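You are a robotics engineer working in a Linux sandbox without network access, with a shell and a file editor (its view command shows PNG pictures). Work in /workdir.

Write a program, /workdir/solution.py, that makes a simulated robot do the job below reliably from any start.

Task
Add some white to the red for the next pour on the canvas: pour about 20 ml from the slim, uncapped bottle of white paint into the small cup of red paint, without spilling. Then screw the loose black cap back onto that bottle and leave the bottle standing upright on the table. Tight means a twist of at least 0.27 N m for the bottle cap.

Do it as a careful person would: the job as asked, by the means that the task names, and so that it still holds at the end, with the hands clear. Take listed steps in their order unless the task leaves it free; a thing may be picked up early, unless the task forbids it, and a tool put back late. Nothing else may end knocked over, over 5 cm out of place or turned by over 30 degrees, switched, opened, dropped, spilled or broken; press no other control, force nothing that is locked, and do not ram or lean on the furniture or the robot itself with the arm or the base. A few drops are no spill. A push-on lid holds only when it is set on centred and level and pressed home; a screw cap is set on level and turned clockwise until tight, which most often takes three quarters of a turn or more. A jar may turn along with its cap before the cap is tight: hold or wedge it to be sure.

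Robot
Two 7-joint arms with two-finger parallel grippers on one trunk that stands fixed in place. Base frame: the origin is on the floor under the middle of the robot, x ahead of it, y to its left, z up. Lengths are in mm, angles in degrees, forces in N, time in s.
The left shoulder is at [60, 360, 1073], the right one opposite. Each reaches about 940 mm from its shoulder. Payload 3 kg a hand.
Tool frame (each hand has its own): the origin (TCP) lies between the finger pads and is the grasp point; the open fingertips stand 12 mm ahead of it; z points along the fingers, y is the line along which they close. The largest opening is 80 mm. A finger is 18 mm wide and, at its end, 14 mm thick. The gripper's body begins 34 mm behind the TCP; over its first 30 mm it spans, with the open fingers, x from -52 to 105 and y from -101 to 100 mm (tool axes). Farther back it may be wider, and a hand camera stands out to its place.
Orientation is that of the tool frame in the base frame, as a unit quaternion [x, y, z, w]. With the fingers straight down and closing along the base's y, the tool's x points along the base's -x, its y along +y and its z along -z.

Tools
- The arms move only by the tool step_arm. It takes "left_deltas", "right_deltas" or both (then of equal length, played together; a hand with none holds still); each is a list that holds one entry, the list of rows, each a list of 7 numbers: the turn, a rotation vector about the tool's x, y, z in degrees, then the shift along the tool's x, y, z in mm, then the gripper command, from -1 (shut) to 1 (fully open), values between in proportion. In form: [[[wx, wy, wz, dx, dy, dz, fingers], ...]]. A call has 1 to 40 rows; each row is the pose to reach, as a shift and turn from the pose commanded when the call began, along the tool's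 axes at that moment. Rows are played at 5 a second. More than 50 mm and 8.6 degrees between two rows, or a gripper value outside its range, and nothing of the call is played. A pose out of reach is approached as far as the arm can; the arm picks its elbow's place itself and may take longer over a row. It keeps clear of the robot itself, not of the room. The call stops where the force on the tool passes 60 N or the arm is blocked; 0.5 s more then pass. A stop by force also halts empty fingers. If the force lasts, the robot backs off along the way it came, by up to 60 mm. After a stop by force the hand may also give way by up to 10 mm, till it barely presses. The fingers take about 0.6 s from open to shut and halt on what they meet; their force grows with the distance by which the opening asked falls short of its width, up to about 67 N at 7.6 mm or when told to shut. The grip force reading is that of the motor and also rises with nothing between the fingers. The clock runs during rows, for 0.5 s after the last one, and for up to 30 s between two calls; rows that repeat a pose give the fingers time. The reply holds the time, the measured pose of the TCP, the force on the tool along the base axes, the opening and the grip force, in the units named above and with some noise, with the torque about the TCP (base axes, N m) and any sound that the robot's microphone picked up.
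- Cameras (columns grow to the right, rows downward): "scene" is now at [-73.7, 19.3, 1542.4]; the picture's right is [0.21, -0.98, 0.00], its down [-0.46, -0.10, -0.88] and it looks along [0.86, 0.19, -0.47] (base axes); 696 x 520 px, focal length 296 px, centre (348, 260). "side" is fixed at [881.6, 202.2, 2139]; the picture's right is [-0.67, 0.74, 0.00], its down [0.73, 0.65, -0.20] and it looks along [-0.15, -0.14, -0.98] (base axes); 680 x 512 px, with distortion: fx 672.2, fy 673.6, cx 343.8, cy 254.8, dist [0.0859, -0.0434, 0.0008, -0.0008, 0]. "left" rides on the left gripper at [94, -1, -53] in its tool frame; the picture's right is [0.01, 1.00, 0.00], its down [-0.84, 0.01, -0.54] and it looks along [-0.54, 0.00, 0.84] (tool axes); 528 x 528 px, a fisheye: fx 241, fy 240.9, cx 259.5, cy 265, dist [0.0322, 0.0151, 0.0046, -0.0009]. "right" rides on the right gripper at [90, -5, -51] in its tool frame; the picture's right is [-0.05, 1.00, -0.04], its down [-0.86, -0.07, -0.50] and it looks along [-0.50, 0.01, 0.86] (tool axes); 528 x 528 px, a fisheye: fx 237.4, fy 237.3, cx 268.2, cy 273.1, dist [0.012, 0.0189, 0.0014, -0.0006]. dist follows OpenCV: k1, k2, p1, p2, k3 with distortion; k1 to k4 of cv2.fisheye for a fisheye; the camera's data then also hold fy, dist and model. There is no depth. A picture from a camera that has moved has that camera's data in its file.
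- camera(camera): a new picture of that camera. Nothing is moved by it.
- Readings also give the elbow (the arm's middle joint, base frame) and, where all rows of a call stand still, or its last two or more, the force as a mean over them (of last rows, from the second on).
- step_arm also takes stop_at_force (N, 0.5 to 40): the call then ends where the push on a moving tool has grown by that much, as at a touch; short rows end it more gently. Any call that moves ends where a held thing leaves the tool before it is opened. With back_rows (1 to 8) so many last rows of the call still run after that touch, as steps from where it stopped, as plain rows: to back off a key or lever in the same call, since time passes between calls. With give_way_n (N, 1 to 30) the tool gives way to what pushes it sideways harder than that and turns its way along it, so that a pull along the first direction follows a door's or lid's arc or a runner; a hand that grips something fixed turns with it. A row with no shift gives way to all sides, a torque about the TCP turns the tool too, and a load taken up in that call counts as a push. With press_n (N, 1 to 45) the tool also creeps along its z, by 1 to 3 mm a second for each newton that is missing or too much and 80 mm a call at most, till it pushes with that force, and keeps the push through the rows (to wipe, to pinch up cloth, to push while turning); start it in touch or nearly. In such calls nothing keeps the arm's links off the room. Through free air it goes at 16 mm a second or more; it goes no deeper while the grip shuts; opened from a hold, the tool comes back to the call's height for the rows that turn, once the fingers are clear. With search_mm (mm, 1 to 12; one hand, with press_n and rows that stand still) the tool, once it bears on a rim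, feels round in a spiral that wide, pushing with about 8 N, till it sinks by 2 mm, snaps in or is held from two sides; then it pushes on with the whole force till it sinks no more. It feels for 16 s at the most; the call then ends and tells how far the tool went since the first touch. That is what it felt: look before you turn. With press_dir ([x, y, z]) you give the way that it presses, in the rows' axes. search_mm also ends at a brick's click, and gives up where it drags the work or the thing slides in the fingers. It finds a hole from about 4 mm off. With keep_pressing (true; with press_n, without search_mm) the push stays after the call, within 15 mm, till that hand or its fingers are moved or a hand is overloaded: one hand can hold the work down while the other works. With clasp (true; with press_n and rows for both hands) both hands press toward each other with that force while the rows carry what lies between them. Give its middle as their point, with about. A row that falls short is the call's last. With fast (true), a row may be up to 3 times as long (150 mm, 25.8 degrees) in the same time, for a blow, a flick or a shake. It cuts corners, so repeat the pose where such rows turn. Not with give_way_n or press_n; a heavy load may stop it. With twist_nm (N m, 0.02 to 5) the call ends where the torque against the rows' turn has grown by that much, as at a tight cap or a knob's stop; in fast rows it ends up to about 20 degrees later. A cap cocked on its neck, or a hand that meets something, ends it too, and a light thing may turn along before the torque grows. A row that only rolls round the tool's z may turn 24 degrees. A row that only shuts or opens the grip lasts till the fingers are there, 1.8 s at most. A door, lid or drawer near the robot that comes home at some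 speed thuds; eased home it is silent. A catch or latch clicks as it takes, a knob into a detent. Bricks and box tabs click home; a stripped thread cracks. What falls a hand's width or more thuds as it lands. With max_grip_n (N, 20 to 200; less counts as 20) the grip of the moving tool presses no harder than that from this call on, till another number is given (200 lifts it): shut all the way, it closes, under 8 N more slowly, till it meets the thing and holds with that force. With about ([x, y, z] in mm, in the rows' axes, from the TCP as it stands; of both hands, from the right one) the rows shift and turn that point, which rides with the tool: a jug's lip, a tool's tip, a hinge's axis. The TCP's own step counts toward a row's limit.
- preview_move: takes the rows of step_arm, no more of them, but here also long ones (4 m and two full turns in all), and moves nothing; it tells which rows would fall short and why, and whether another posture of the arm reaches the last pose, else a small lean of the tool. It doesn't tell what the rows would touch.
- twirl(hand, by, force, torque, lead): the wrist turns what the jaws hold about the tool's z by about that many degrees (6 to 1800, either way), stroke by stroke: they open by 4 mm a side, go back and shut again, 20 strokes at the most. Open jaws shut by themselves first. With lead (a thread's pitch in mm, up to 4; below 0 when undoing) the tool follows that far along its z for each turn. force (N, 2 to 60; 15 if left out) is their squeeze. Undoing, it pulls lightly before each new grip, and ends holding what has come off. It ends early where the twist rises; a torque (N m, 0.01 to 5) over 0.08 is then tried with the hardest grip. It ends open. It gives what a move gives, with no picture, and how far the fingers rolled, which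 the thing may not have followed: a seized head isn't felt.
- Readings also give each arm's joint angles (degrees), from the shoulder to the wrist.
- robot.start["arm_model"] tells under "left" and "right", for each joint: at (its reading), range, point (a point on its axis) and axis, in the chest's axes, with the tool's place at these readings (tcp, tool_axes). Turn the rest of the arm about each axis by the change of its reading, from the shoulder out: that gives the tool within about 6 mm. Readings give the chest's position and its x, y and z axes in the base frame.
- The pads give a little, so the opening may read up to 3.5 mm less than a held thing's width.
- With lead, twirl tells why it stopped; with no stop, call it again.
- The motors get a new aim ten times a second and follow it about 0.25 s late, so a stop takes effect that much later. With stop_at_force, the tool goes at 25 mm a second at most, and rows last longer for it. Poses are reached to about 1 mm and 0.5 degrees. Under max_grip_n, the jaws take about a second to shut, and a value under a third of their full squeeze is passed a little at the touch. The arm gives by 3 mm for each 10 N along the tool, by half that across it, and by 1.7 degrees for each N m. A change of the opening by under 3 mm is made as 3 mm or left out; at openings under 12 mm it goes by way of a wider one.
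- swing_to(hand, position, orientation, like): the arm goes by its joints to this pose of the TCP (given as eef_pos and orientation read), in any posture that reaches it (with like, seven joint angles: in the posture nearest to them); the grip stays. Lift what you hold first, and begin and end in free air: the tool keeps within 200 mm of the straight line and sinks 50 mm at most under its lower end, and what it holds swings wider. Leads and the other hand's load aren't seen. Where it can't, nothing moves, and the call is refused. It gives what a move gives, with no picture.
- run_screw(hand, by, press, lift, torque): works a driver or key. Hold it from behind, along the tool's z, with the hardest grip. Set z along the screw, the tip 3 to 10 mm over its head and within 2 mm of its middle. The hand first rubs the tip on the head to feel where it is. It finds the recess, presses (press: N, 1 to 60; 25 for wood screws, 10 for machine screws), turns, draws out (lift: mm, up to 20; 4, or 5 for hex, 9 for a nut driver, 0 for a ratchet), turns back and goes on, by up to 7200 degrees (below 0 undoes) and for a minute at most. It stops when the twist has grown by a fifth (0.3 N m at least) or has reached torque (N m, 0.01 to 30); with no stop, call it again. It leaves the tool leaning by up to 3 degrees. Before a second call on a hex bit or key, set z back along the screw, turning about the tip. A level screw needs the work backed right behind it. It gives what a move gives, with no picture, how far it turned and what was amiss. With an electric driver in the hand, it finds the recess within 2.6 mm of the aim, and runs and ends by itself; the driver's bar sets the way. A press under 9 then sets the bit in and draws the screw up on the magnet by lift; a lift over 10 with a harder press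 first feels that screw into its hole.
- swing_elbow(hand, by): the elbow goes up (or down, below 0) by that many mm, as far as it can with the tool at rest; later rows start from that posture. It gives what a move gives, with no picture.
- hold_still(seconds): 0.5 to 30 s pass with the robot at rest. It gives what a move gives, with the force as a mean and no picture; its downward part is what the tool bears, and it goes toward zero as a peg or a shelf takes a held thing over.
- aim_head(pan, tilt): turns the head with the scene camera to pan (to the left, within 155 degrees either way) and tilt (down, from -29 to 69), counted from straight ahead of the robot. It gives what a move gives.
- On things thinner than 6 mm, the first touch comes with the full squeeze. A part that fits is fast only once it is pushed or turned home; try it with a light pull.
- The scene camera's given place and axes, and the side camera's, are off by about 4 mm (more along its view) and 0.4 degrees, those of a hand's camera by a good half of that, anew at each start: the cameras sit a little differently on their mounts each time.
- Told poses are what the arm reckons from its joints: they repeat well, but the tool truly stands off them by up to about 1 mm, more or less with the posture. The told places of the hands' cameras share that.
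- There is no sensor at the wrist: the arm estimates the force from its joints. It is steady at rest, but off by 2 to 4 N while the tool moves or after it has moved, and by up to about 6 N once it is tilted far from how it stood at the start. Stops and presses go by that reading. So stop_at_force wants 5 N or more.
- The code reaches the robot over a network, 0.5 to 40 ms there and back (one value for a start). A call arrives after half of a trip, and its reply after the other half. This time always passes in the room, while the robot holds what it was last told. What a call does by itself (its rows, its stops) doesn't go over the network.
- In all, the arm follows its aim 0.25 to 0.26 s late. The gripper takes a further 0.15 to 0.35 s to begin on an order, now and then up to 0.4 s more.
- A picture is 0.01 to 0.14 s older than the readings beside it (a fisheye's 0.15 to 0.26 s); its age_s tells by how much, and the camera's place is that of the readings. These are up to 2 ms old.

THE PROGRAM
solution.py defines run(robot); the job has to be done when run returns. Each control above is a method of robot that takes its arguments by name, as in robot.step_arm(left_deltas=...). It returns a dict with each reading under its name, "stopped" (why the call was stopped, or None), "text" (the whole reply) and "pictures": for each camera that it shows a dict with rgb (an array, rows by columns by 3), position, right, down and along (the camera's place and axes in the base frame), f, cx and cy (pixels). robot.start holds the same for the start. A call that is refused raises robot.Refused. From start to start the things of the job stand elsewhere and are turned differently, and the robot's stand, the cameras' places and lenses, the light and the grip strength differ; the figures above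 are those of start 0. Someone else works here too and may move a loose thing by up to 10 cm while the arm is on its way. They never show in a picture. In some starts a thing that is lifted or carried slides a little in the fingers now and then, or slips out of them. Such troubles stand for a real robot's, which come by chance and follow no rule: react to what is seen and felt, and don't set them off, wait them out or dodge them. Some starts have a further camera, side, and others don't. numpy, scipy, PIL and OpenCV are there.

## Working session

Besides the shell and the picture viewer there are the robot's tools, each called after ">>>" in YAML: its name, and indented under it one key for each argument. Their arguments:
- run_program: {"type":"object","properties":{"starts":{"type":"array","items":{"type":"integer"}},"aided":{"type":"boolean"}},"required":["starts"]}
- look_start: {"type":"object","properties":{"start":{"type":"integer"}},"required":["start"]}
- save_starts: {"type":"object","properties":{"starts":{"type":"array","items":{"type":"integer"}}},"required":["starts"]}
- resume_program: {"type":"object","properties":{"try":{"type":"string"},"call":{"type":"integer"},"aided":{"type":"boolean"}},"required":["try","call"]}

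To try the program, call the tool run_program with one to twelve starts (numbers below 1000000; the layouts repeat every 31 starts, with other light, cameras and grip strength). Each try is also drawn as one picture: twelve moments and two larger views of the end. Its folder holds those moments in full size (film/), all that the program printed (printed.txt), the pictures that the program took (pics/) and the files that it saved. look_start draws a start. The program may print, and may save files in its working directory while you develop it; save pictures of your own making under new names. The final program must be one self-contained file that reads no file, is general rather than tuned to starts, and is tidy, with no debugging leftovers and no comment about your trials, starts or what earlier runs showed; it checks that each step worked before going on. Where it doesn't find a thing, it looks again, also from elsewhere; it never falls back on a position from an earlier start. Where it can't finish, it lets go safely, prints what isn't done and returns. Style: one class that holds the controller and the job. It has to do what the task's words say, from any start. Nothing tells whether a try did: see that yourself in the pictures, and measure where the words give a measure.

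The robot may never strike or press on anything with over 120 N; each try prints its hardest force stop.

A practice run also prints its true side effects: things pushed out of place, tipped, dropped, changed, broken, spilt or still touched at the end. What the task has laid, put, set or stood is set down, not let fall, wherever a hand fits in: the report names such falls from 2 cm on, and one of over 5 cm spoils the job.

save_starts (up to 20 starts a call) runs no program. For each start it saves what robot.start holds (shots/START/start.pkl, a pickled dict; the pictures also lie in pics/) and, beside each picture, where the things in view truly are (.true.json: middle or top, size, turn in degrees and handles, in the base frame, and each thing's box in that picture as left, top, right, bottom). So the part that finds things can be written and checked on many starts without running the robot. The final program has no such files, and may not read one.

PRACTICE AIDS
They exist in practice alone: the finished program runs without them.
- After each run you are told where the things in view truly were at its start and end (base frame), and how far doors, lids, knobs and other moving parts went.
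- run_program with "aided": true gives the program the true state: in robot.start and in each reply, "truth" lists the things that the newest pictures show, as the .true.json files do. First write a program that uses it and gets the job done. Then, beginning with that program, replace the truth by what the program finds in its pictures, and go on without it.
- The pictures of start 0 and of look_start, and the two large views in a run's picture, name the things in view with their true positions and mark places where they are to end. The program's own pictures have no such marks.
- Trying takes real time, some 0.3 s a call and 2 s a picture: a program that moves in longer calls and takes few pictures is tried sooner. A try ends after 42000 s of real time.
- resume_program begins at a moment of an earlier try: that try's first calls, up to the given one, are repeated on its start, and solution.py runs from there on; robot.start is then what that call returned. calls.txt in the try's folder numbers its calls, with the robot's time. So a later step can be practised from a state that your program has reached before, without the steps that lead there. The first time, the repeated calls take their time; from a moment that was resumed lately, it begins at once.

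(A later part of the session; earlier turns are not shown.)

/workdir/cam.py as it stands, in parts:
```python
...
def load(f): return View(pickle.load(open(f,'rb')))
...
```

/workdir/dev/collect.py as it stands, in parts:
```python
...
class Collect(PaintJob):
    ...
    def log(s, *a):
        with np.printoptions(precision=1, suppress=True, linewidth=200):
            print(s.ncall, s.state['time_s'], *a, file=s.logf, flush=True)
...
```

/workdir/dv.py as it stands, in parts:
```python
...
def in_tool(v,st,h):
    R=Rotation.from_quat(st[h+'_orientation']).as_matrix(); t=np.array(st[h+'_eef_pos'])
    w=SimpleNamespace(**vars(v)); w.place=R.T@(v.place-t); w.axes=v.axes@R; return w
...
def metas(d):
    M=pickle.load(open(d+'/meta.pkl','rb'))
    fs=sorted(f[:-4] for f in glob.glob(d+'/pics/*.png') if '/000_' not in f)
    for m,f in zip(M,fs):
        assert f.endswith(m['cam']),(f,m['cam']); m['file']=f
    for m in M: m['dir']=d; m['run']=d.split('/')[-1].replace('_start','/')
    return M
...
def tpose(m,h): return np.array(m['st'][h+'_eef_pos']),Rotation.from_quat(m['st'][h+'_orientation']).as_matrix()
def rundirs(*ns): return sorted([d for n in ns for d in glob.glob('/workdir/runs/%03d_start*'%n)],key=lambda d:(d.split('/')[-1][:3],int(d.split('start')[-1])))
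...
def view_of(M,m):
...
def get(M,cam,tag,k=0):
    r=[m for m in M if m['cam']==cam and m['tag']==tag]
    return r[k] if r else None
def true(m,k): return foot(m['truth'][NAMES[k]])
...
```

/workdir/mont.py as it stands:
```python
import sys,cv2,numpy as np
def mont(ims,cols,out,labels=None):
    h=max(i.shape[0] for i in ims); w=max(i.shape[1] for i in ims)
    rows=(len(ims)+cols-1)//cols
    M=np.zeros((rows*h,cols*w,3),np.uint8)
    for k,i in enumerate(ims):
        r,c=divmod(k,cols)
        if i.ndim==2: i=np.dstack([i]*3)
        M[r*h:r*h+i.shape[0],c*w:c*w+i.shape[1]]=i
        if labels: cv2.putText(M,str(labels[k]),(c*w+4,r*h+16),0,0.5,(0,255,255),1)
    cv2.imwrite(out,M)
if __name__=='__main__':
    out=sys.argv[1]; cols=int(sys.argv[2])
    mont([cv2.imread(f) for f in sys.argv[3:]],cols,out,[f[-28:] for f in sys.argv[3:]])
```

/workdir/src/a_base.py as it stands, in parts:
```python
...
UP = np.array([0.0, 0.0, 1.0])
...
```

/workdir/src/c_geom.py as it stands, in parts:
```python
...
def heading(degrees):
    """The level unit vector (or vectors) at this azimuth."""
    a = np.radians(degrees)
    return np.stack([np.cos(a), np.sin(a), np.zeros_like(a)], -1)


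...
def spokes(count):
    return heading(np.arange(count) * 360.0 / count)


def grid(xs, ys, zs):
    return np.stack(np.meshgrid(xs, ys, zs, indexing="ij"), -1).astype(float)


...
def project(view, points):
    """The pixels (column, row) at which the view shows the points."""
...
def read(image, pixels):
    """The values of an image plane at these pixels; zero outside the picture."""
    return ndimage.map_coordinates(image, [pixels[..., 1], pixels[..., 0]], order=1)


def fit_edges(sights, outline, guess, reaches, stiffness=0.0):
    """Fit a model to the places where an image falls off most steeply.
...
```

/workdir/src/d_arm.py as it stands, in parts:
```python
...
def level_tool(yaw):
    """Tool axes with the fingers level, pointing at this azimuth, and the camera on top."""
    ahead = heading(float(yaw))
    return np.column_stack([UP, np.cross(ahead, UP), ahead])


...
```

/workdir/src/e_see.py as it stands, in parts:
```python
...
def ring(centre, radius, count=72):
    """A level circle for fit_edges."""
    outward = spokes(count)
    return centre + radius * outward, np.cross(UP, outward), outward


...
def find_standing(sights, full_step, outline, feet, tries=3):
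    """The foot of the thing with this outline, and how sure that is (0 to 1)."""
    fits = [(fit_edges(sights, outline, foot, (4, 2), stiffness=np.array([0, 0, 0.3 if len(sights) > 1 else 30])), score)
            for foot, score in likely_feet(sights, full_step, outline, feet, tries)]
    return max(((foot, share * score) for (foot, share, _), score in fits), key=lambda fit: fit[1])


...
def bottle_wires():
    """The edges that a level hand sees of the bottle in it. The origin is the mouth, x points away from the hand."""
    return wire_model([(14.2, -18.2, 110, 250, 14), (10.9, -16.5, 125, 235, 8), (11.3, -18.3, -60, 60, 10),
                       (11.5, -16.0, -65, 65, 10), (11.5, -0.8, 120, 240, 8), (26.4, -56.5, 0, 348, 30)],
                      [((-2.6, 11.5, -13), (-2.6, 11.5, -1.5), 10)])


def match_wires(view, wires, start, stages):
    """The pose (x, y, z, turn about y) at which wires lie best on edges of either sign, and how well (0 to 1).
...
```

View /workdir/v/a.png

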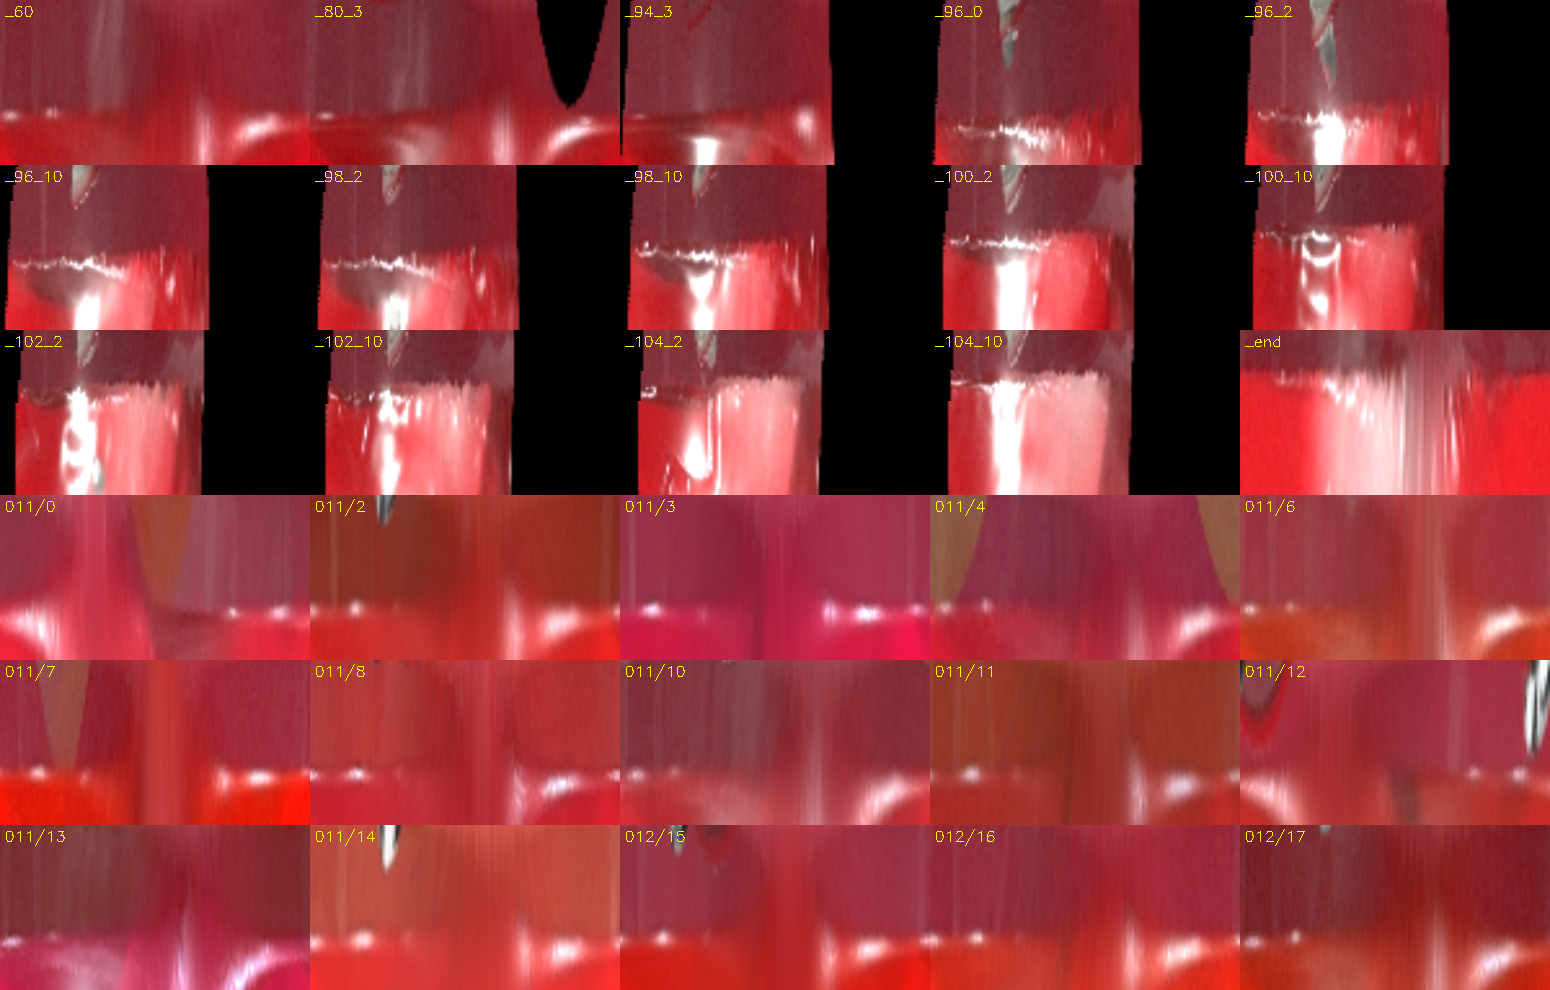

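```bash
cd /workdir && cat > t2.py <<'E'
from dv import *
V=pickle.load(open('v/cups.pkl','rb'))
def profile(v,rim):
    depths=np.arange(4,40,.2); o=spokes(120)
    px=project(v,rim-depths[:,None,None]*UP+(33.3-0.166*depths)[:,None,None]*o)
    per_mm=np.linalg.norm(px[0]-px[-1],axis=1)/36
    use=(per_mm>0.6*per_mm.max())&(read(v.valid,px[:130]).min(0)>.99)
    rgb=np.log(np.stack([read(v.rgb[...,c],px) for c in range(3)],-1)+25)
    g=np.linalg.norm(ndimage.gaussian_filter(rgb,(3,1,0),order=(1,0,0),mode=('nearest','wrap','nearest')),axis=-1)[:,use]*5
    return depths,(g/np.hypot(g,0.08)).mean(1),use.sum()
ims=[];lab=[]
for k,(n,v,c) in enumerate(V):
    rim,share,con=fit_edges([(v,v.red)],lambda _,p:ring(p,35.6),c+52.5*UP,(10,4,2),np.array([0,0,.5]))
    d,p,u=profile(v,rim)
    lo=p[:p.argmax()+1].min(); i0=p[:p.argmax()+1].argmin(); th=(lo+p.max())/2; i=i0+np.argmax(p[i0:]>th)
    dep=np.interp(th,p[i-1:i+1],d[i-1:i+1])
    print(n,(rim-c).round(1),u,'%.2f %.2f  lo %.2f hi %.2f'%(52.5-dep,52.5-d[p.argmax()],lo,p.max()),end=' | ' if k%2==0 else '\n')
    im=np.zeros((100,180,3),np.uint8); cv2.polylines(im,[np.stack([np.arange(len(p)),99-99*p],1).astype(np.int32)],False,(255,255,255)); im[:,i]=(0,0,255); im[:,0]=99; im[-1]=99; ims.append(im); lab.append(n)
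mont(ims,8,'v/a.png',lab)
E
python3 t2.py
```

```text
_60 [-2.   0.8 53.4] 80 30.79 28.90  lo 0.10 hi 0.87 | _80_3 [-1.8  0.3 53.6] 63 30.23 25.10  lo 0.13 hi 0.84
_94_3 [-1.9  0.4 53.5] 57 30.04 26.30  lo 0.14 hi 0.84 | _96_0 [-2.5  0.9 52. ] 58 28.68 25.50  lo 0.15 hi 0.95
_96_2 [-1.7  0.4 53.5] 56 31.13 27.70  lo 0.20 hi 0.90 | _96_4 [-1.7  0.4 53.4] 56 33.73 30.30  lo 0.19 hi 0.89
_96_10 [-1.7  0.4 53.5] 56 34.52 32.10  lo 0.16 hi 0.93 | _98_0 [-1.8  0.6 53.8] 57 34.73 30.10  lo 0.16 hi 0.92
_98_2 [-1.8  0.5 53.8] 57 34.53 32.30  lo 0.15 hi 0.92 | _98_4 [-1.8  0.5 53.8] 57 36.77 34.30  lo 0.19 hi 0.95
_98_10 [-1.8  0.5 53.8] 57 36.77 33.70  lo 0.18 hi 0.93 | _100_0 [-1.3  0.1 54. ] 56 37.19 33.50  lo 0.21 hi 0.93
_100_2 [-1.6  0.3 53.6] 56 39.43 36.70  lo 0.21 hi 0.93 | _100_4 [-1.6  0.3 53.6] 56 40.51 38.10  lo 0.19 hi 0.96
_100_10 [-1.6  0.3 53.6] 56 40.49 37.90  lo 0.22 hi 0.92 | _102_0 [-2.2  0.5 53.2] 57 40.55 37.90  lo 0.21 hi 0.91
_102_2 [-1.6  0.4 53.9] 56 41.89 39.90  lo 0.23 hi 0.83 | _102_4 [-1.6  0.4 53.9] 56 42.16 39.70  lo 0.21 hi 0.86
_102_10 [-1.5  0.3 54. ] 56 42.10 38.90  lo 0.19 hi 0.85 | _104_0 [-1.5  0.4 54. ] 58 42.71 40.30  lo 0.26 hi 0.91
_104_2 [-1.6  0.5 53.9] 58 43.35 40.50  lo 0.26 hi 0.82 | _104_4 [-1.6  0.5 53.9] 58 44.28 41.50  lo 0.24 hi 0.93
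_104_10 [-1.7  0.5 53.9] 58 44.16 41.50  lo 0.25 hi 0.93 | _end [-1.2  0.1 52.7] 80 45.07 42.50  lo 0.16 hi 0.89
_end [-1.9  0.2 53.4] 80 45.18 42.30  lo 0.14 hi 0.91 | _end [-1.9  0.2 53.5] 80 45.17 42.30  lo 0.15 hi 0.91
011/0 [-0.4  0.9 49.5] 80 30.45 28.30  lo 0.08 hi 0.86 | 011/2 [-1.5  0.8 54.1] 81 31.30 28.90  lo 0.08 hi 0.87
011/3 [-1.1  1.6 53.2] 82 30.81 25.90  lo 0.05 hi 0.88 | 011/4 [-1.5 -0.4 54. ] 80 31.49 29.30  lo 0.10 hi 0.77
011/6 [-2.4  0.5 53.6] 83 30.84 27.50  lo 0.08 hi 0.80 | 011/7 [-1.3  0.6 55.2] 81 31.27 26.10  lo 0.12 hi 0.93
011/8 [-1.8  1.1 53.3] 80 30.66 28.70  lo 0.08 hi 0.83 | 011/10 [-1.7 -0.5 53.2] 80 31.01 26.90  lo 0.09 hi 0.81
011/11 [-2.9  0.6 52.6] 82 31.00 28.90  lo 0.07 hi 0.82 | 011/12 [ 2.2  2.5 54.1] 80 30.68 28.90  lo 0.20 hi 0.77
011/13 [-2.4 -0.1 52.1] 82 30.77 28.70  lo 0.10 hi 0.88 | 011/14 [-2.4 -0.4 52. ] 80 30.98 25.10  lo 0.07 hi 0.77
012/15 [-1.7  2.7 52. ] 79 31.05 27.30  lo 0.08 hi 0.86 | 012/16 [-1.1  1.8 53.7] 81 31.39 29.10  lo 0.08 hi 0.86
012/17 [-2.3  0.8 51.9] 80 31.01 26.70  lo 0.16 hi 0.86 | 012/18 [-2.4 -1.1 56. ] 82 31.75 29.10  lo 0.05 hi 0.80
012/19 [-0.8 -0.1 54.2] 81 30.93 29.10  lo 0.06 hi 0.79 | 012/20 [-1.4  0.2 51.2] 80 31.29 29.10  lo 0.09 hi 0.87
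012/21 [-2.8 -2.  52.3] 82 31.65 27.70  lo 0.12 hi 0.83 | 012/23 [-1.7  1.7 53. ] 80 31.06 25.10  lo 0.10 hi 0.82
012/24 [-1.6  1.4 54.4] 79 30.94 25.50  lo 0.08 hi 0.93 | 012/25 [-2.   0.1 52.9] 81 31.17 29.10  lo 0.14 hi 0.87
012/26 [-1.7  1.7 53.3] 81 31.51 28.90  lo 0.12 hi 0.84 | 012/27 [-1.3  1.7 54.3] 80 30.78 28.90  lo 0.09 hi 0.92
```

View /workdir/v/a.png

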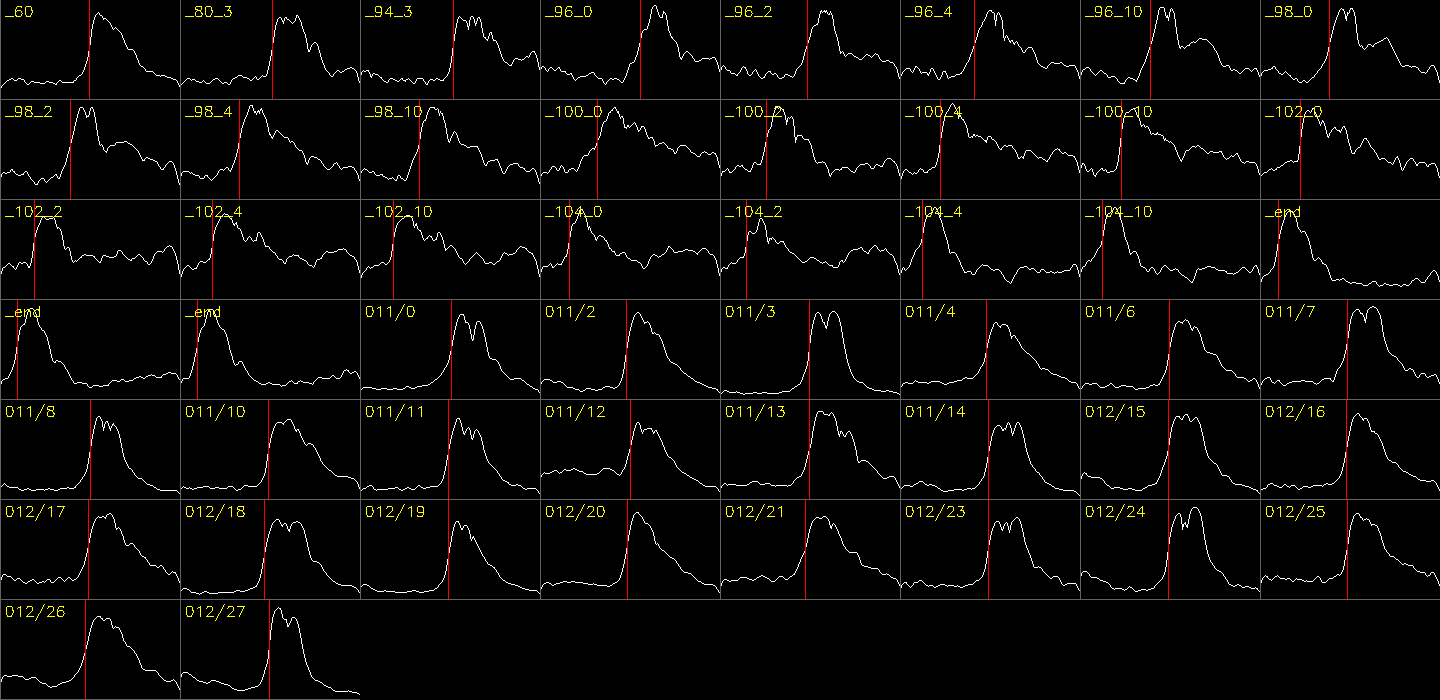

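```bash
cd /workdir && python3 - <<'E'
import pickle,glob
for f in sorted(glob.glob('runs/007_start22/d*_*.pkl'))[4:30]:
    d=pickle.load(open(f,'rb')); s=d['st']; print(f[22:],s['time_s'],s['left_force'],s['left_torque'],s['right_force'],s['right_torque'],s['left_eef_pos'])
print(s.keys())
E
sed -n 1,60p runs/007_start22/calls.txt | cut -c1-160 | sed -n 20,40p; ls -la --time-style=full-iso runs/007_start22 | head -12; ls -la --time-style=full-iso runs/00[5678]_start22/solution.py runs/00[5678]_start22/film.png
```

```text
left_94_3.pkl 38.7 [-0.4, -1.3, 0.1] [0.12, 0.23, -0.23] [-1.6, 0.1, -1.2] [-0.06, -0.24, -0.32] [684.3, 373.4, 903.0]
right_94_3.pkl 38.7 [-0.4, -1.3, 0.1] [0.12, 0.23, -0.23] [-1.6, 0.1, -1.2] [-0.06, -0.24, -0.32] [684.3, 373.4, 903.0]
left_96_0.pkl 40.3 [-0.9, -1.0, -1.9] [0.31, 0.2, 0.0] [-2.7, 0.3, 0.6] [-0.13, -0.09, -0.41] [684.1, 372.6, 905.7]
right_96_0.pkl 40.3 [-0.9, -1.0, -1.9] [0.31, 0.2, 0.0] [-2.7, 0.3, 0.6] [-0.13, -0.09, -0.41] [684.1, 372.6, 905.7]
left_96_2.pkl 42.9 [-1.0, -1.2, -1.7] [0.32, 0.2, 0.0] [-2.9, 0.4, 0.0] [-0.06, -0.14, -0.37] [684.2, 372.5, 905.8]
right_96_2.pkl 42.9 [-1.0, -1.2, -1.7] [0.32, 0.2, 0.0] [-2.9, 0.4, 0.0] [-0.06, -0.14, -0.37] [684.2, 372.5, 905.8]
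left_96_4.pkl 47.4 [-1.1, -1.3, -1.7] [0.32, 0.21, -0.02] [-2.9, 0.3, 0.0] [-0.08, -0.15, -0.37] [684.2, 372.5, 905.8]
right_96_4.pkl 47.4 [-1.1, -1.3, -1.7] [0.32, 0.21, -0.02] [-2.9, 0.3, 0.0] [-0.08, -0.15, -0.37] [684.2, 372.5, 905.8]
left_96_10.pkl 57.9 [-0.9, -1.1, -1.6] [0.31, 0.2, 0.0] [-2.8, 0.3, 0.0] [-0.07, -0.14, -0.35] [684.2, 372.5, 905.8]
right_96_10.pkl 57.9 [-0.9, -1.1, -1.6] [0.31, 0.2, 0.0] [-2.8, 0.3, 0.0] [-0.07, -0.14, -0.35] [684.2, 372.5, 905.8]
left_98_0.pkl 59.5 [-0.2, -0.8, -0.5] [0.2, 0.21, 0.1] [-1.8, -0.2, -1.3] [0.07, -0.15, -0.29] [685.1, 371.4, 908.6]
right_98_0.pkl 59.5 [-0.2, -0.8, -0.5] [0.2, 0.21, 0.1] [-1.8, -0.2, -1.3] [0.07, -0.15, -0.29] [685.1, 371.4, 908.6]
left_98_2.pkl 62.0 [-0.1, -0.8, -0.5] [0.22, 0.2, 0.1] [-1.8, -0.2, -1.4] [0.08, -0.16, -0.3] [685.0, 371.4, 908.5]
right_98_2.pkl 62.0 [-0.1, -0.8, -0.5] [0.22, 0.2, 0.1] [-1.8, -0.2, -1.4] [0.08, -0.16, -0.3] [685.0, 371.4, 908.5]
left_98_4.pkl 66.5 [-0.1, -0.9, -0.5] [0.21, 0.22, 0.11] [-1.6, -0.2, -1.4] [0.07, -0.15, -0.28] [685.0, 371.4, 908.5]
right_98_4.pkl 66.5 [-0.1, -0.9, -0.5] [0.21, 0.22, 0.11] [-1.6, -0.2, -1.4] [0.07, -0.15, -0.28] [685.0, 371.4, 908.5]
left_98_10.pkl 77.1 [-0.1, -0.9, -0.5] [0.21, 0.21, 0.1] [-1.7, -0.2, -1.5] [0.09, -0.15, -0.29] [685.0, 371.4, 908.5]
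right_98_10.pkl 77.1 [-0.1, -0.9, -0.5] [0.21, 0.21, 0.1] [-1.7, -0.2, -1.5] [0.09, -0.15, -0.29] [685.0, 371.4, 908.5]
left_100_0.pkl 78.9 [0.5, -1.1, 0.4] [0.1, 0.38, 0.06] [-1.3, -0.5, -0.9] [-0.03, -0.19, -0.2] [686.8, 372.1, 910.4]
right_100_0.pkl 78.9 [0.5, -1.1, 0.4] [0.1, 0.38, 0.06] [-1.3, -0.5, -0.9] [-0.03, -0.19, -0.2] [686.8, 372.1, 910.4]
left_100_2.pkl 81.4 [0.4, -1.1, 0.5] [0.11, 0.39, 0.06] [-2.0, -0.2, -0.5] [-0.07, -0.22, -0.26] [686.7, 372.2, 910.4]
right_100_2.pkl 81.4 [0.4, -1.1, 0.5] [0.11, 0.39, 0.06] [-2.0, -0.2, -0.5] [-0.07, -0.22, -0.26] [686.7, 372.2, 910.4]
left_100_4.pkl 86.0 [0.4, -1.1, 0.6] [0.09, 0.37, 0.06] [-1.9, -0.1, -0.8] [-0.04, -0.22, -0.25] [686.7, 372.2, 910.4]
right_100_4.pkl 86.0 [0.4, -1.1, 0.6] [0.09, 0.37, 0.06] [-1.9, -0.1, -0.8] [-0.04, -0.22, -0.25] [686.7, 372.2, 910.4]
left_100_10.pkl 96.5 [0.4, -1.2, 0.6] [0.11, 0.39, 0.05] [-1.8, -0.3, -0.6] [-0.06, -0.23, -0.23] [686.7, 372.2, 910.4]
right_100_10.pkl 96.5 [0.4, -1.2, 0.6] [0.11, 0.39, 0.05] [-1.8, -0.3, -0.6] [-0.06, -0.23, -0.23] [686.7, 372.2, 910.4]
dict_keys(['stopped', 'text', 'time_s', 'left_eef_pos', 'left_orientation', 'left_force', 'left_torque', 'left_finger_gap', 'left_finger_force', 'left_joint angles', 'left_elbow', 'right_eef_pos', 'right_orientation', 'right_force', 'right_torque', 'right_finger_gap', 'right_finger_force', 'right_joint angles', 'right_elbow', "left joints allow a turn about the tool's z of", 'chest position', 'chest axes', 'head pan, tilt', 'truth', 'arm_model', 'right hand out of reach, approached as far as the arm can', "right joints allow a turn about the tool's z of", 'taken', 'left_mean force', 'right_mean force'])
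20 33.6 s camera
21 35.2 s step_arm
22 38.7 s hold_still
23 38.7 s camera
24 38.7 s camera
25 40.3 s step_arm
26 40.3 s camera
27 40.3 s camera
28 42.9 s hold_still
29 42.9 s camera
30 42.9 s camera
31 47.4 s hold_still
32 47.4 s camera
33 47.4 s camera
34 57.9 s hold_still
35 57.9 s camera
36 57.9 s camera
37 59.5 s step_arm
38 59.5 s camera
39 59.5 s camera
40 62.0 s hold_still
total 44012
drwxr-xr-x  4 agent agent    4096 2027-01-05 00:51:34.608815809 +0000 .
drwxr-xr-x 62 agent agent    4096 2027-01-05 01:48:55.480960939 +0000 ..
-rw-r--r--  1 agent agent    1712 1970-01-01 00:00:00.000000000 +0000 calls.txt
-rw-r--r--  1 agent agent  841748 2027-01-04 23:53:35.293756548 +0000 d000_left_60.pkl
-rw-r--r--  1 agent agent  841749 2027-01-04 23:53:36.030712935 +0000 d001_right_60.pkl
-rw-r--r--  1 agent agent  841847 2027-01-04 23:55:18.451323632 +0000 d002_left_80_3.pkl
-rw-r--r--  1 agent agent  841848 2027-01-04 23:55:19.188623260 +0000 d003_right_80_3.pkl
-rw-r--r--  1 agent agent  841847 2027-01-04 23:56:51.191103835 +0000 d004_left_94_3.pkl
-rw-r--r--  1 agent agent  841848 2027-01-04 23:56:51.896053309 +0000 d005_right_94_3.pkl
-rw-r--r--  1 agent agent  841847 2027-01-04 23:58:32.724310567 +0000 d006_left_96_0.pkl
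-rw-r--r--  1 agent agent  841848 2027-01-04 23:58:34.278161388 +0000 d007_right_96_0.pkl
-rw-r--r-- 1 agent agent 1151743 1970-01-01 00:00:00.000000000 +0000 runs/005_start22/film.png
-rw-r--r-- 1 agent agent    5299 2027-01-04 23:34:32.216489336 +0000 runs/005_start22/solution.py
-rw-r--r-- 1 agent agent 1141031 1970-01-01 00:00:00.000000000 +0000 runs/006_start22/film.png
-rw-r--r-- 1 agent agent    5888 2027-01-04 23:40:11.494833497 +0000 runs/006_start22/solution.py
-rw-r--r-- 1 agent agent 1157971 1970-01-01 00:00:00.000000000 +0000 runs/007_start22/film.png
-rw-r--r-- 1 agent agent    5035 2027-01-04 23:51:11.984228575 +0000 runs/007_start22/solution.py
-rw-r--r-- 1 agent agent 1151546 1970-01-01 00:00:00.000000000 +0000 runs/008_start22/film.png
-rw-r--r-- 1 agent agent    6703 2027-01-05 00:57:47.190630808 +0000 runs/008_start22/solution.py
```

```bash
cd /workdir && grep -h "twirl" runs/01*/log.txt runs/00[89]*/printed.txt | sed 's/^[0-9]* [0-9.]* //' | cut -c1-260 | sort | uniq -c | sort -rn | head -40; cat dev/x3.py dev/x4.py | cut -c1-220; cut -c1-200 runs/018_start26/log.txt | head -50
```

```text
      5 twirl ['fingers rolled: 394.0', 'strokes: 5', 'stopped: the twist at the wrist rose to the torque asked for']
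      4 twirl ['fingers rolled: 70.0', 'strokes: 2']
      4 twirl ['fingers rolled: 259.0', 'strokes: 4', 'stopped: the twist at the wrist rose to the torque asked for']
      2 twirl ['fingers rolled: 269.0', 'strokes: 4', 'stopped: the twist at the wrist rose to the torque asked for']
      2 twirl ['fingers rolled: 266.0', 'strokes: 4', 'stopped: the twist at the wrist rose to the torque asked for']
      1 twirl ['fingers rolled: 9.0', 'strokes: 2', 'stopped: the twist at the wrist rose to the torque asked for']
      1 twirl ['fingers rolled: 439.0', 'strokes: 8']
      1 twirl ['fingers rolled: 413.0', 'strokes: 5', 'stopped: the twist at the wrist rose to the torque asked for']
      1 twirl ['fingers rolled: 387.0', 'strokes: 5', 'stopped: the twist at the wrist rose to the torque asked for']
      1 twirl ['fingers rolled: 384.0', 'strokes: 5', 'stopped: the twist at the wrist rose to the torque asked for']
      1 twirl ['fingers rolled: 381.0', 'strokes: 5', 'stopped: the twist at the wrist rose to the torque asked for']
      1 twirl ['fingers rolled: 253.0', 'strokes: 4', 'stopped: the twist at the wrist rose to the torque asked for']
      1 twirl ['fingers rolled: 252.0', 'strokes: 5', 'stopped: the twist at the wrist rose to the torque asked for']
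      1 twirl ['fingers rolled: 2.0', 'strokes: 2', 'stopped: the twist at the wrist rose to the torque asked for']

def run(robot):
    s = Collect(robot); h = 'left'; s.opening[h] = 0
    print(s.gap(h), s.state['left_finger_force'])
    for k in range(9):
        s.play(h, [(s.aim[h][0] + 10 * UP, s.aim[h][1])]); s.pic(h, 'l'); s.log(s.state['left_finger_force'])
    print(open('log.txt').read().replace("('cup', [818.0, 386.0, 818.0], 0), ('cap', [769.0, -160.0, 800.0], 0)",''))

def run(robot):
    s = Collect(robot); h, r = 'left', 'right'; s.opening[h] = 0; s.opening[r] = 46
    s.move(r, s.aim[r][0], down_tool(55), swing=20)
    s.fingers(r, 0, max_grip_n=200); p = s.aim[r][0]
    for a in [20, 35, 45] + list(range(49, 100, 3)):
        s.play(r, [(p, down_tool(55 - a))] * 3); s.pic(h, 't')
        print(a, 'yaw %.1f' % azimuth(-s.pose(r)[1][:, 0]), s.state['right_torque'][2], s.state['left_torque'][2], s.state['right_finger_force'], s.T['bottle cap']['yaw'], s.T['white paint bottle']['yaw'])
    print([l for l in open('log.txt') if 'heard' in l or 'stopped' in l])
4 98.3 left t [734.9 -19.3 870.4] 52.2 [('bottle', [734.0, -20.0, 883.0], 0), ('cup', [789.0, 237.0, 833.0], 0), ('cap', [734.0, -20.0, 956.0], 0)]
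6 99.5 left t [735.2 -19.2 870.4] 52.2 [('bottle', [735.0, -20.0, 883.0], 0), ('cup', [789.0, 237.0, 833.0], 0), ('cap', [735.0, -20.0, 955.0], 0)]
8 100.6 left t [735.3 -19.3 870.8] 52.2 [('bottle', [735.0, -20.0, 884.0], 0), ('cup', [789.0, 237.0, 833.0], 0), ('cap', [735.0, -20.0, 956.0], 0)]
10 101.8 left t [735.  -19.4 870.7] 52.2 [('bottle', [734.0, -20.0, 883.0], 0), ('cup', [789.0, 237.0, 833.0], 0), ('cap', [734.0, -20.0, 956.0], 0)]
12 103.7 left t [735.2 -19.4 870.7] 52.2 [('bottle', [735.0, -20.0, 883.0], 0), ('cup', [789.0, 237.0, 833.0], 0), ('cap', [735.0, -20.0, 956.0], 0)]
14 104.8 left t [735.2 -19.3 870.9] 52.2 [('bottle', [735.0, -20.0, 884.0], 0), ('cup', [789.0, 237.0, 833.0], 0), ('cap', [734.0, -20.0, 956.0], 0)]
16 106.0 left t [735.  -19.2 871.4] 52.2 [('bottle', [735.0, -20.0, 884.0], 0), ('cup', [789.0, 237.0, 833.0], 0), ('cap', [735.0, -20.0, 956.0], 0)]
18 107.2 left t [734.5 -19.5 870.9] 52.2 [('bottle', [734.0, -20.0, 884.0], 0), ('cup', [789.0, 237.0, 833.0], 0), ('cap', [734.0, -20.0, 956.0], 0)]
20 108.3 left t [734.6 -19.4 870.9] 52.2 [('bottle', [734.0, -20.0, 884.0], 0), ('cup', [789.0, 237.0, 833.0], 0), ('cap', [734.0, -20.0, 956.0], 0)]
22 109.5 left t [734.3 -19.9 870.7] 52.2 [('bottle', [734.0, -20.0, 883.0], 0), ('cup', [789.0, 237.0, 833.0], 0), ('cap', [733.0, -20.0, 955.0], 0)]
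24 110.7 left t [734.7 -19.9 870.7] 52.2 [('bottle', [734.0, -20.0, 883.0], 0), ('cup', [789.0, 237.0, 833.0], 0), ('cap', [734.0, -20.0, 955.0], 0)]
26 111.8 left t [735.  -19.5 870.6] 52.2 [('bottle', [735.0, -20.0, 883.0], 0), ('cup', [789.0, 237.0, 833.0], 0), ('cap', [734.0, -19.0, 955.0], 0)]
28 113.0 left t [735.  -19.4 870.7] 52.2 [('bottle', [735.0, -20.0, 884.0], 0), ('cup', [789.0, 237.0, 833.0], 0), ('cap', [734.0, -19.0, 956.0], 0)]
30 114.1 left t [735.1 -19.4 870.8] 52.2 [('bottle', [735.0, -20.0, 884.0], 0), ('cup', [789.0, 237.0, 833.0], 0), ('cap', [735.0, -19.0, 956.0], 0)]
32 115.3 left t [735.5 -18.7 871.2] 52.2 [('bottle', [735.0, -19.0, 884.0], 0), ('cup', [789.0, 237.0, 833.0], 0), ('cap', [735.0, -19.0, 956.0], 0)]
34 116.5 left t [735.3 -19.2 871.2] 52.2 [('bottle', [735.0, -20.0, 884.0], 0), ('cup', [789.0, 237.0, 833.0], 0), ('cap', [735.0, -19.0, 956.0], 0)]
36 117.6 left t [735.1 -19.6 871. ] 52.2 [('bottle', [735.0, -20.0, 884.0], 0), ('cup', [789.0, 237.0, 833.0], 0), ('cap', [735.0, -20.0, 956.0], 0)]
38 118.8 left t [735.1 -19.3 871.1] 52.2 [('bottle', [735.0, -20.0, 884.0], 0), ('cup', [789.0, 237.0, 833.0], 0), ('cap', [735.0, -19.0, 956.0], 0)]
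40 119.9 left t [734.8 -19.5 870.9] 52.2 [('bottle', [734.0, -20.0, 884.0], 0), ('cup', [789.0, 237.0, 833.0], 0), ('cap', [734.0, -20.0, 956.0], 0)]
42 121.1 left t [735.  -19.3 870.8] 52.2 [('bottle', [735.0, -20.0, 884.0], 0), ('cup', [789.0, 237.0, 833.0], 0), ('cap', [735.0, -19.0, 956.0], 0)]
```

```bash
cd /workdir && grep -l "rolled: [29].0\|rolled: 439" runs/01*/log.txt; head -14 runs/018_start26/printed.txt | cut -c1-150; f=$(grep -l "rolled: 439" runs/01*/log.txt); grep " touch \| tw \|capped" $f | cut -c1-220
```

```text
runs/011_start14/log.txt
runs/017_start26/log.txt
20 yaw 35.2 -0.05 -0.18 68.3 36.0 108.0
35 yaw 20.0 -0.04 -0.15 67.8 21.0 108.0
45 yaw 10.2 -0.02 -0.18 67.3 11.0 108.0
49 yaw 6.1 0.05 -0.19 68.0 7.0 108.0
52 yaw 3.1 -0.04 -0.2 67.9 4.0 108.0
55 yaw 0.1 0.05 -0.21 67.6 1.0 108.0
58 yaw -3.0 0.02 -0.29 67.9 -2.0 108.0
61 yaw -4.7 0.64 -0.81 67.3 -4.0 107.0
64 yaw -7.3 1.64 -1.81 67.6 -6.0 105.0
67 yaw -11.7 1.72 -2.07 67.4 -7.0 105.0
70 yaw -15.1 1.75 -1.93 68.2 -7.0 105.0
73 yaw -17.9 1.75 -1.89 67.8 -7.0 105.0
76 yaw -21.2 1.53 -1.75 68.3 -6.0 106.0
79 yaw -24.4 1.41 -1.62 68.1 -6.0 106.0
70 67.2 left touch [690.1  39.7 856.7] 50.5 [('bottle', [692.0, 40.0, 871.0], 0), ('cup', [749.0, 210.0, 820.0], 0), ('cap', [693.0, 41.0, 956.0], 9)]
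71 67.2 right touch [693.   41.3 964.4] 29.4 [('bottle', [692.0, 40.0, 871.0], 0), ('cup', [749.0, 210.0, 820.0], 0), ('cap', [693.0, 41.0, 956.0], 9)]
73 136.3 left tw [690.8  40.1 856.7] 50.5 [('bottle', [692.0, 40.0, 870.0], 0), ('cup', [749.0, 210.0, 820.0], 0), ('cap', [692.0, 40.0, 942.0], 0)]
74 136.3 right tw [699.3  43.8 960.4] 45.6 [('bottle', [692.0, 40.0, 870.0], 0), ('cup', [749.0, 210.0, 820.0], 0), ('cap', [692.0, 40.0, 942.0], 0)]
77 139.1 left capped [690.8  40.1 856.7] 50.5 [('bottle', [692.0, 40.0, 870.0], 0), ('cup', [749.0, 210.0, 820.0], 0), ('cap', [692.0, 40.0, 942.0], 0)]
```

```bash
cd /workdir && cat > t.py <<'E'
from dv import *
import time
rng=np.random.default_rng(0); W=bottle_wires(); L=level_tool(0)
def up(v,m):
    v=in_tool(v,m['st'],'left'); v.place=L@v.place; v.axes=v.axes@L.T; return v
for d in rundirs(11,12):
    M=metas(d); out=[]
    m=get(M,'left','up'); v=view_of(M,m); b=true(m,'bottle'); s=np.arange(-12,13,4.)
    f,q=find_standing([(v,v.white)],30,bottle_outline,b+rng.normal(0,[3,3,2])+grid(s,s,[0]),1)
    fq=max(find_standing([(v,v.white)],30,bottle_outline,b+70*heading(a)+grid(s,s,[0]),1)[1] for a in np.arange(0,360,30.))
    out.append('%s %.2f f%.2f'%((f-b).round(1),q,fq))
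    for tag in ('pre','pre2','at'):
        m=get(M,'left',tag); v=up(view_of(M,m),m); p,R=tpose(m,'left'); t=L@R.T@(b+152*UP-p); t0=time.process_time()
        st=[((12,8,7,0),(4,1,.8,1)),((4,1,1,0),(1,.25,.25,1))] if tag!='at' else [((8,5,6,0),(2,.7,.7,1)),((2,.5,1,0),(.5,.25,.25,1))]
        r,q=match_wires(v,W,[*(t+rng.normal(0,[2,1.5,1.5])),0],st); t0=time.process_time()-t0
        fq=max(match_wires(v,W,[*(t+o),0],st)[1] for o in ([0,45,0],[0,-45,0],[50,0,0]))
        out.append('%s %.2f f%.2f'%((r[:3]-t).round(1),q,fq))
    print(M[0]['run'][4:],*out,'%.1f'%t0,sep=' | ')
E
python3 t.py
```

```text
0 | [-3.5 -1.5  1.3] 0.89 f0.21 | [-4.8 -3.8 -2.9] 0.61 f0.48 | [-1.4 -3.8 -0.3] 0.61 f0.42 | [-0.  -3.3 -1.1] 0.62 f0.27 | 0.1
2 | [ 4.6  0.9 -2.5] 0.52 f0.16 | [-4.5  0.2  1.4] 0.61 f0.63 | [-3.2  0.1  0.6] 0.72 f0.49 | [-1.8 -1.   1.2] 0.69 f0.43 | 0.1
3 | [ 0.  -1.5 -1.5] 0.88 f0.17 | [ 1.2  0.1 -2.6] 0.61 f0.51 | [-0.   1.4 -0.8] 0.65 f0.45 | [ 0.6  0.6 -0.4] 0.69 f0.26 | 0.1
4 | [0.2 0.2 1.6] 0.82 f0.19 | [-5.   0.6  0.6] 0.63 f0.53 | [-3.3  1.2  0.4] 0.67 f0.46 | [-1.1  1.   0.1] 0.72 f0.29 | 0.1
6 | [1.6 0.5 0.7] 0.71 f0.19 | [-1.4  0.7 -0.3] 0.48 f0.52 | [-1.6  0.6 -0.2] 0.67 f0.59 | [-0.6  0.6 -0.3] 0.68 f0.39 | 0.1
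7 | [1.6 0.3 3.5] 0.64 f0.20 | [2.  1.2 0.4] 0.59 f0.50 | [-1.8  0.7  0.5] 0.66 f0.53 | [-0.9  0.8  0.1] 0.76 f0.40 | 0.1
8 | [0.3 0.4 3.6] 0.79 f0.15 | [-2.6  0.5 -1. ] 0.66 f0.49 | [-1.9  1.   0.5] 0.62 f0.46 | [ 0.7  0.6 -0.2] 0.62 f0.33 | 0.1
10 | [ 0.5 -0.8  1.2] 0.71 f0.16 | [-5.4 -0.1 -0.4] 0.54 f0.43 | [-0.6 -0.6 -0.1] 0.63 f0.49 | [ 1.  -0.6  1.3] 0.69 f0.38 | 0.1
11 | [ 2.2  0.6 -2.7] 0.75 f0.16 | [-7.8 -0.5  2.5] 0.58 f0.45 | [-0.3  1.1 -0.5] 0.72 f0.50 | [-0.1 -0.4 -0.2] 0.66 f0.38 | 0.1
12 | [ -0.3 -12.2  -1.2] 0.24 f0.30 | [ 1.2 -0.9  0.6] 0.65 f0.55 | [-0.6  1.1  0.3] 0.74 f0.49 | [ 0.5 -0.1  1. ] 0.78 f0.37 | 0.1
13 | [7.4 1.9 0.2] 0.54 f0.27 | [ 0.1 -1.2  0.4] 0.61 f0.49 | [-0.8  0.4 -0. ] 0.73 f0.37 | [-0.1 -0.6  0.7] 0.67 f0.37 | 0.1
14 | [ 2.8  0.5 -0. ] 0.86 f0.17 | [-3.9 -0.9  1.5] 0.62 f0.45 | [-0.7 -0.4  1.3] 0.63 f0.45 | [0.3 0.1 1.5] 0.71 f0.43 | 0.1
15 | [ 1.2  0.7 -3.8] 0.79 f0.12 | [-1.2 -0.2 -1. ] 0.68 f0.50 | [-0.6  2.1 -0.7] 0.66 f0.56 | [-0.   1.2 -1.5] 0.72 f0.37 | 0.1
16 | [ 0.5 -0.3 -2.4] 0.75 f0.18 | [-2.8 -0.2  1.2] 0.55 f0.44 | [-0.1 -0.6 -0.7] 0.65 f0.44 | [-1.1  0.8  0.2] 0.68 f0.25 | 0.1
17 | [ 0.3 -1.3  2.1] 0.61 f0.22 | [-3.9 -0.4 -0.2] 0.61 f0.48 | [0.2 0.5 0.2] 0.75 f0.50 | [-0.4  0.1 -1.3] 0.58 f0.42 | 0.1
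18 | [ 0.3 -1.4  1.2] 0.79 f0.18 | [-5.4 -0.4  1.3] 0.46 f0.42 | [ 1.  -0.4  0.8] 0.60 f0.49 | [ 0.6 -0.1  0.6] 0.72 f0.38 | 0.1
19 | [ 2.1 -0.3 -0.6] 0.96 f0.19 | [-0.7  1.1  0.2] 0.60 f0.57 | [ 0.1 -0.4 -0.1] 0.56 f0.39 | [-0.2 -0.5  0.6] 0.65 f0.28 | 0.1
20 | [ 1.2 -0.2  0.3] 0.81 f0.11 | [-5.6  0.3  0.5] 0.63 f0.47 | [-2.7  1.   0.4] 0.69 f0.50 | [0.2 0.4 0.1] 0.75 f0.41 | 0.1
21 | [ 0.7 -3.  -1.7] 0.89 f0.15 | [-5.9 -2.6  0.2] 0.59 f0.57 | [-1.3 -2.5 -0.8] 0.70 f0.46 | [-1.8 -1.7 -0.9] 0.69 f0.34 | 0.1
23 | [ 1.5  1.2 -1.4] 0.79 f0.16 | [-5.9  1.1  0.8] 0.58 f0.46 | [-3.5  0.7  0.8] 0.61 f0.53 | [0.1 0.7 0.1] 0.65 f0.35 | 0.1
24 | [-1.1  1.4  1.7] 0.86 f0.18 | [-4.   0.4  0.3] 0.69 f0.66 | [-0.8 -0.4  0.3] 0.70 f0.57 | [-0.4 -0.1  0.4] 0.71 f0.36 | 0.1
25 | [0.4 0.1 1.6] 0.86 f0.21 | [-3.3 -1.   1. ] 0.69 f0.57 | [-0.7  0.3 -0. ] 0.66 f0.47 | [ 0.1  0.  -0.3] 0.60 f0.36 | 0.1
26 | [ 0.7  1.4 -1.2] 0.78 f0.11 | [ 1.6  1.1 -3.1] 0.54 f0.48 | [-5.5  1.1  1.2] 0.70 f0.51 | [-2.2  1.1  0. ] 0.72 f0.43 | 0.1
27 | [ 3.5  0.  -2.6] 0.71 f0.15 | [-1.2  1.2 -0.3] 0.56 f0.52 | [ 0.6 -0.3 -0.9] 0.67 f0.56 | [0.7 0.5 0.6] 0.76 f0.38 | 0.1
```

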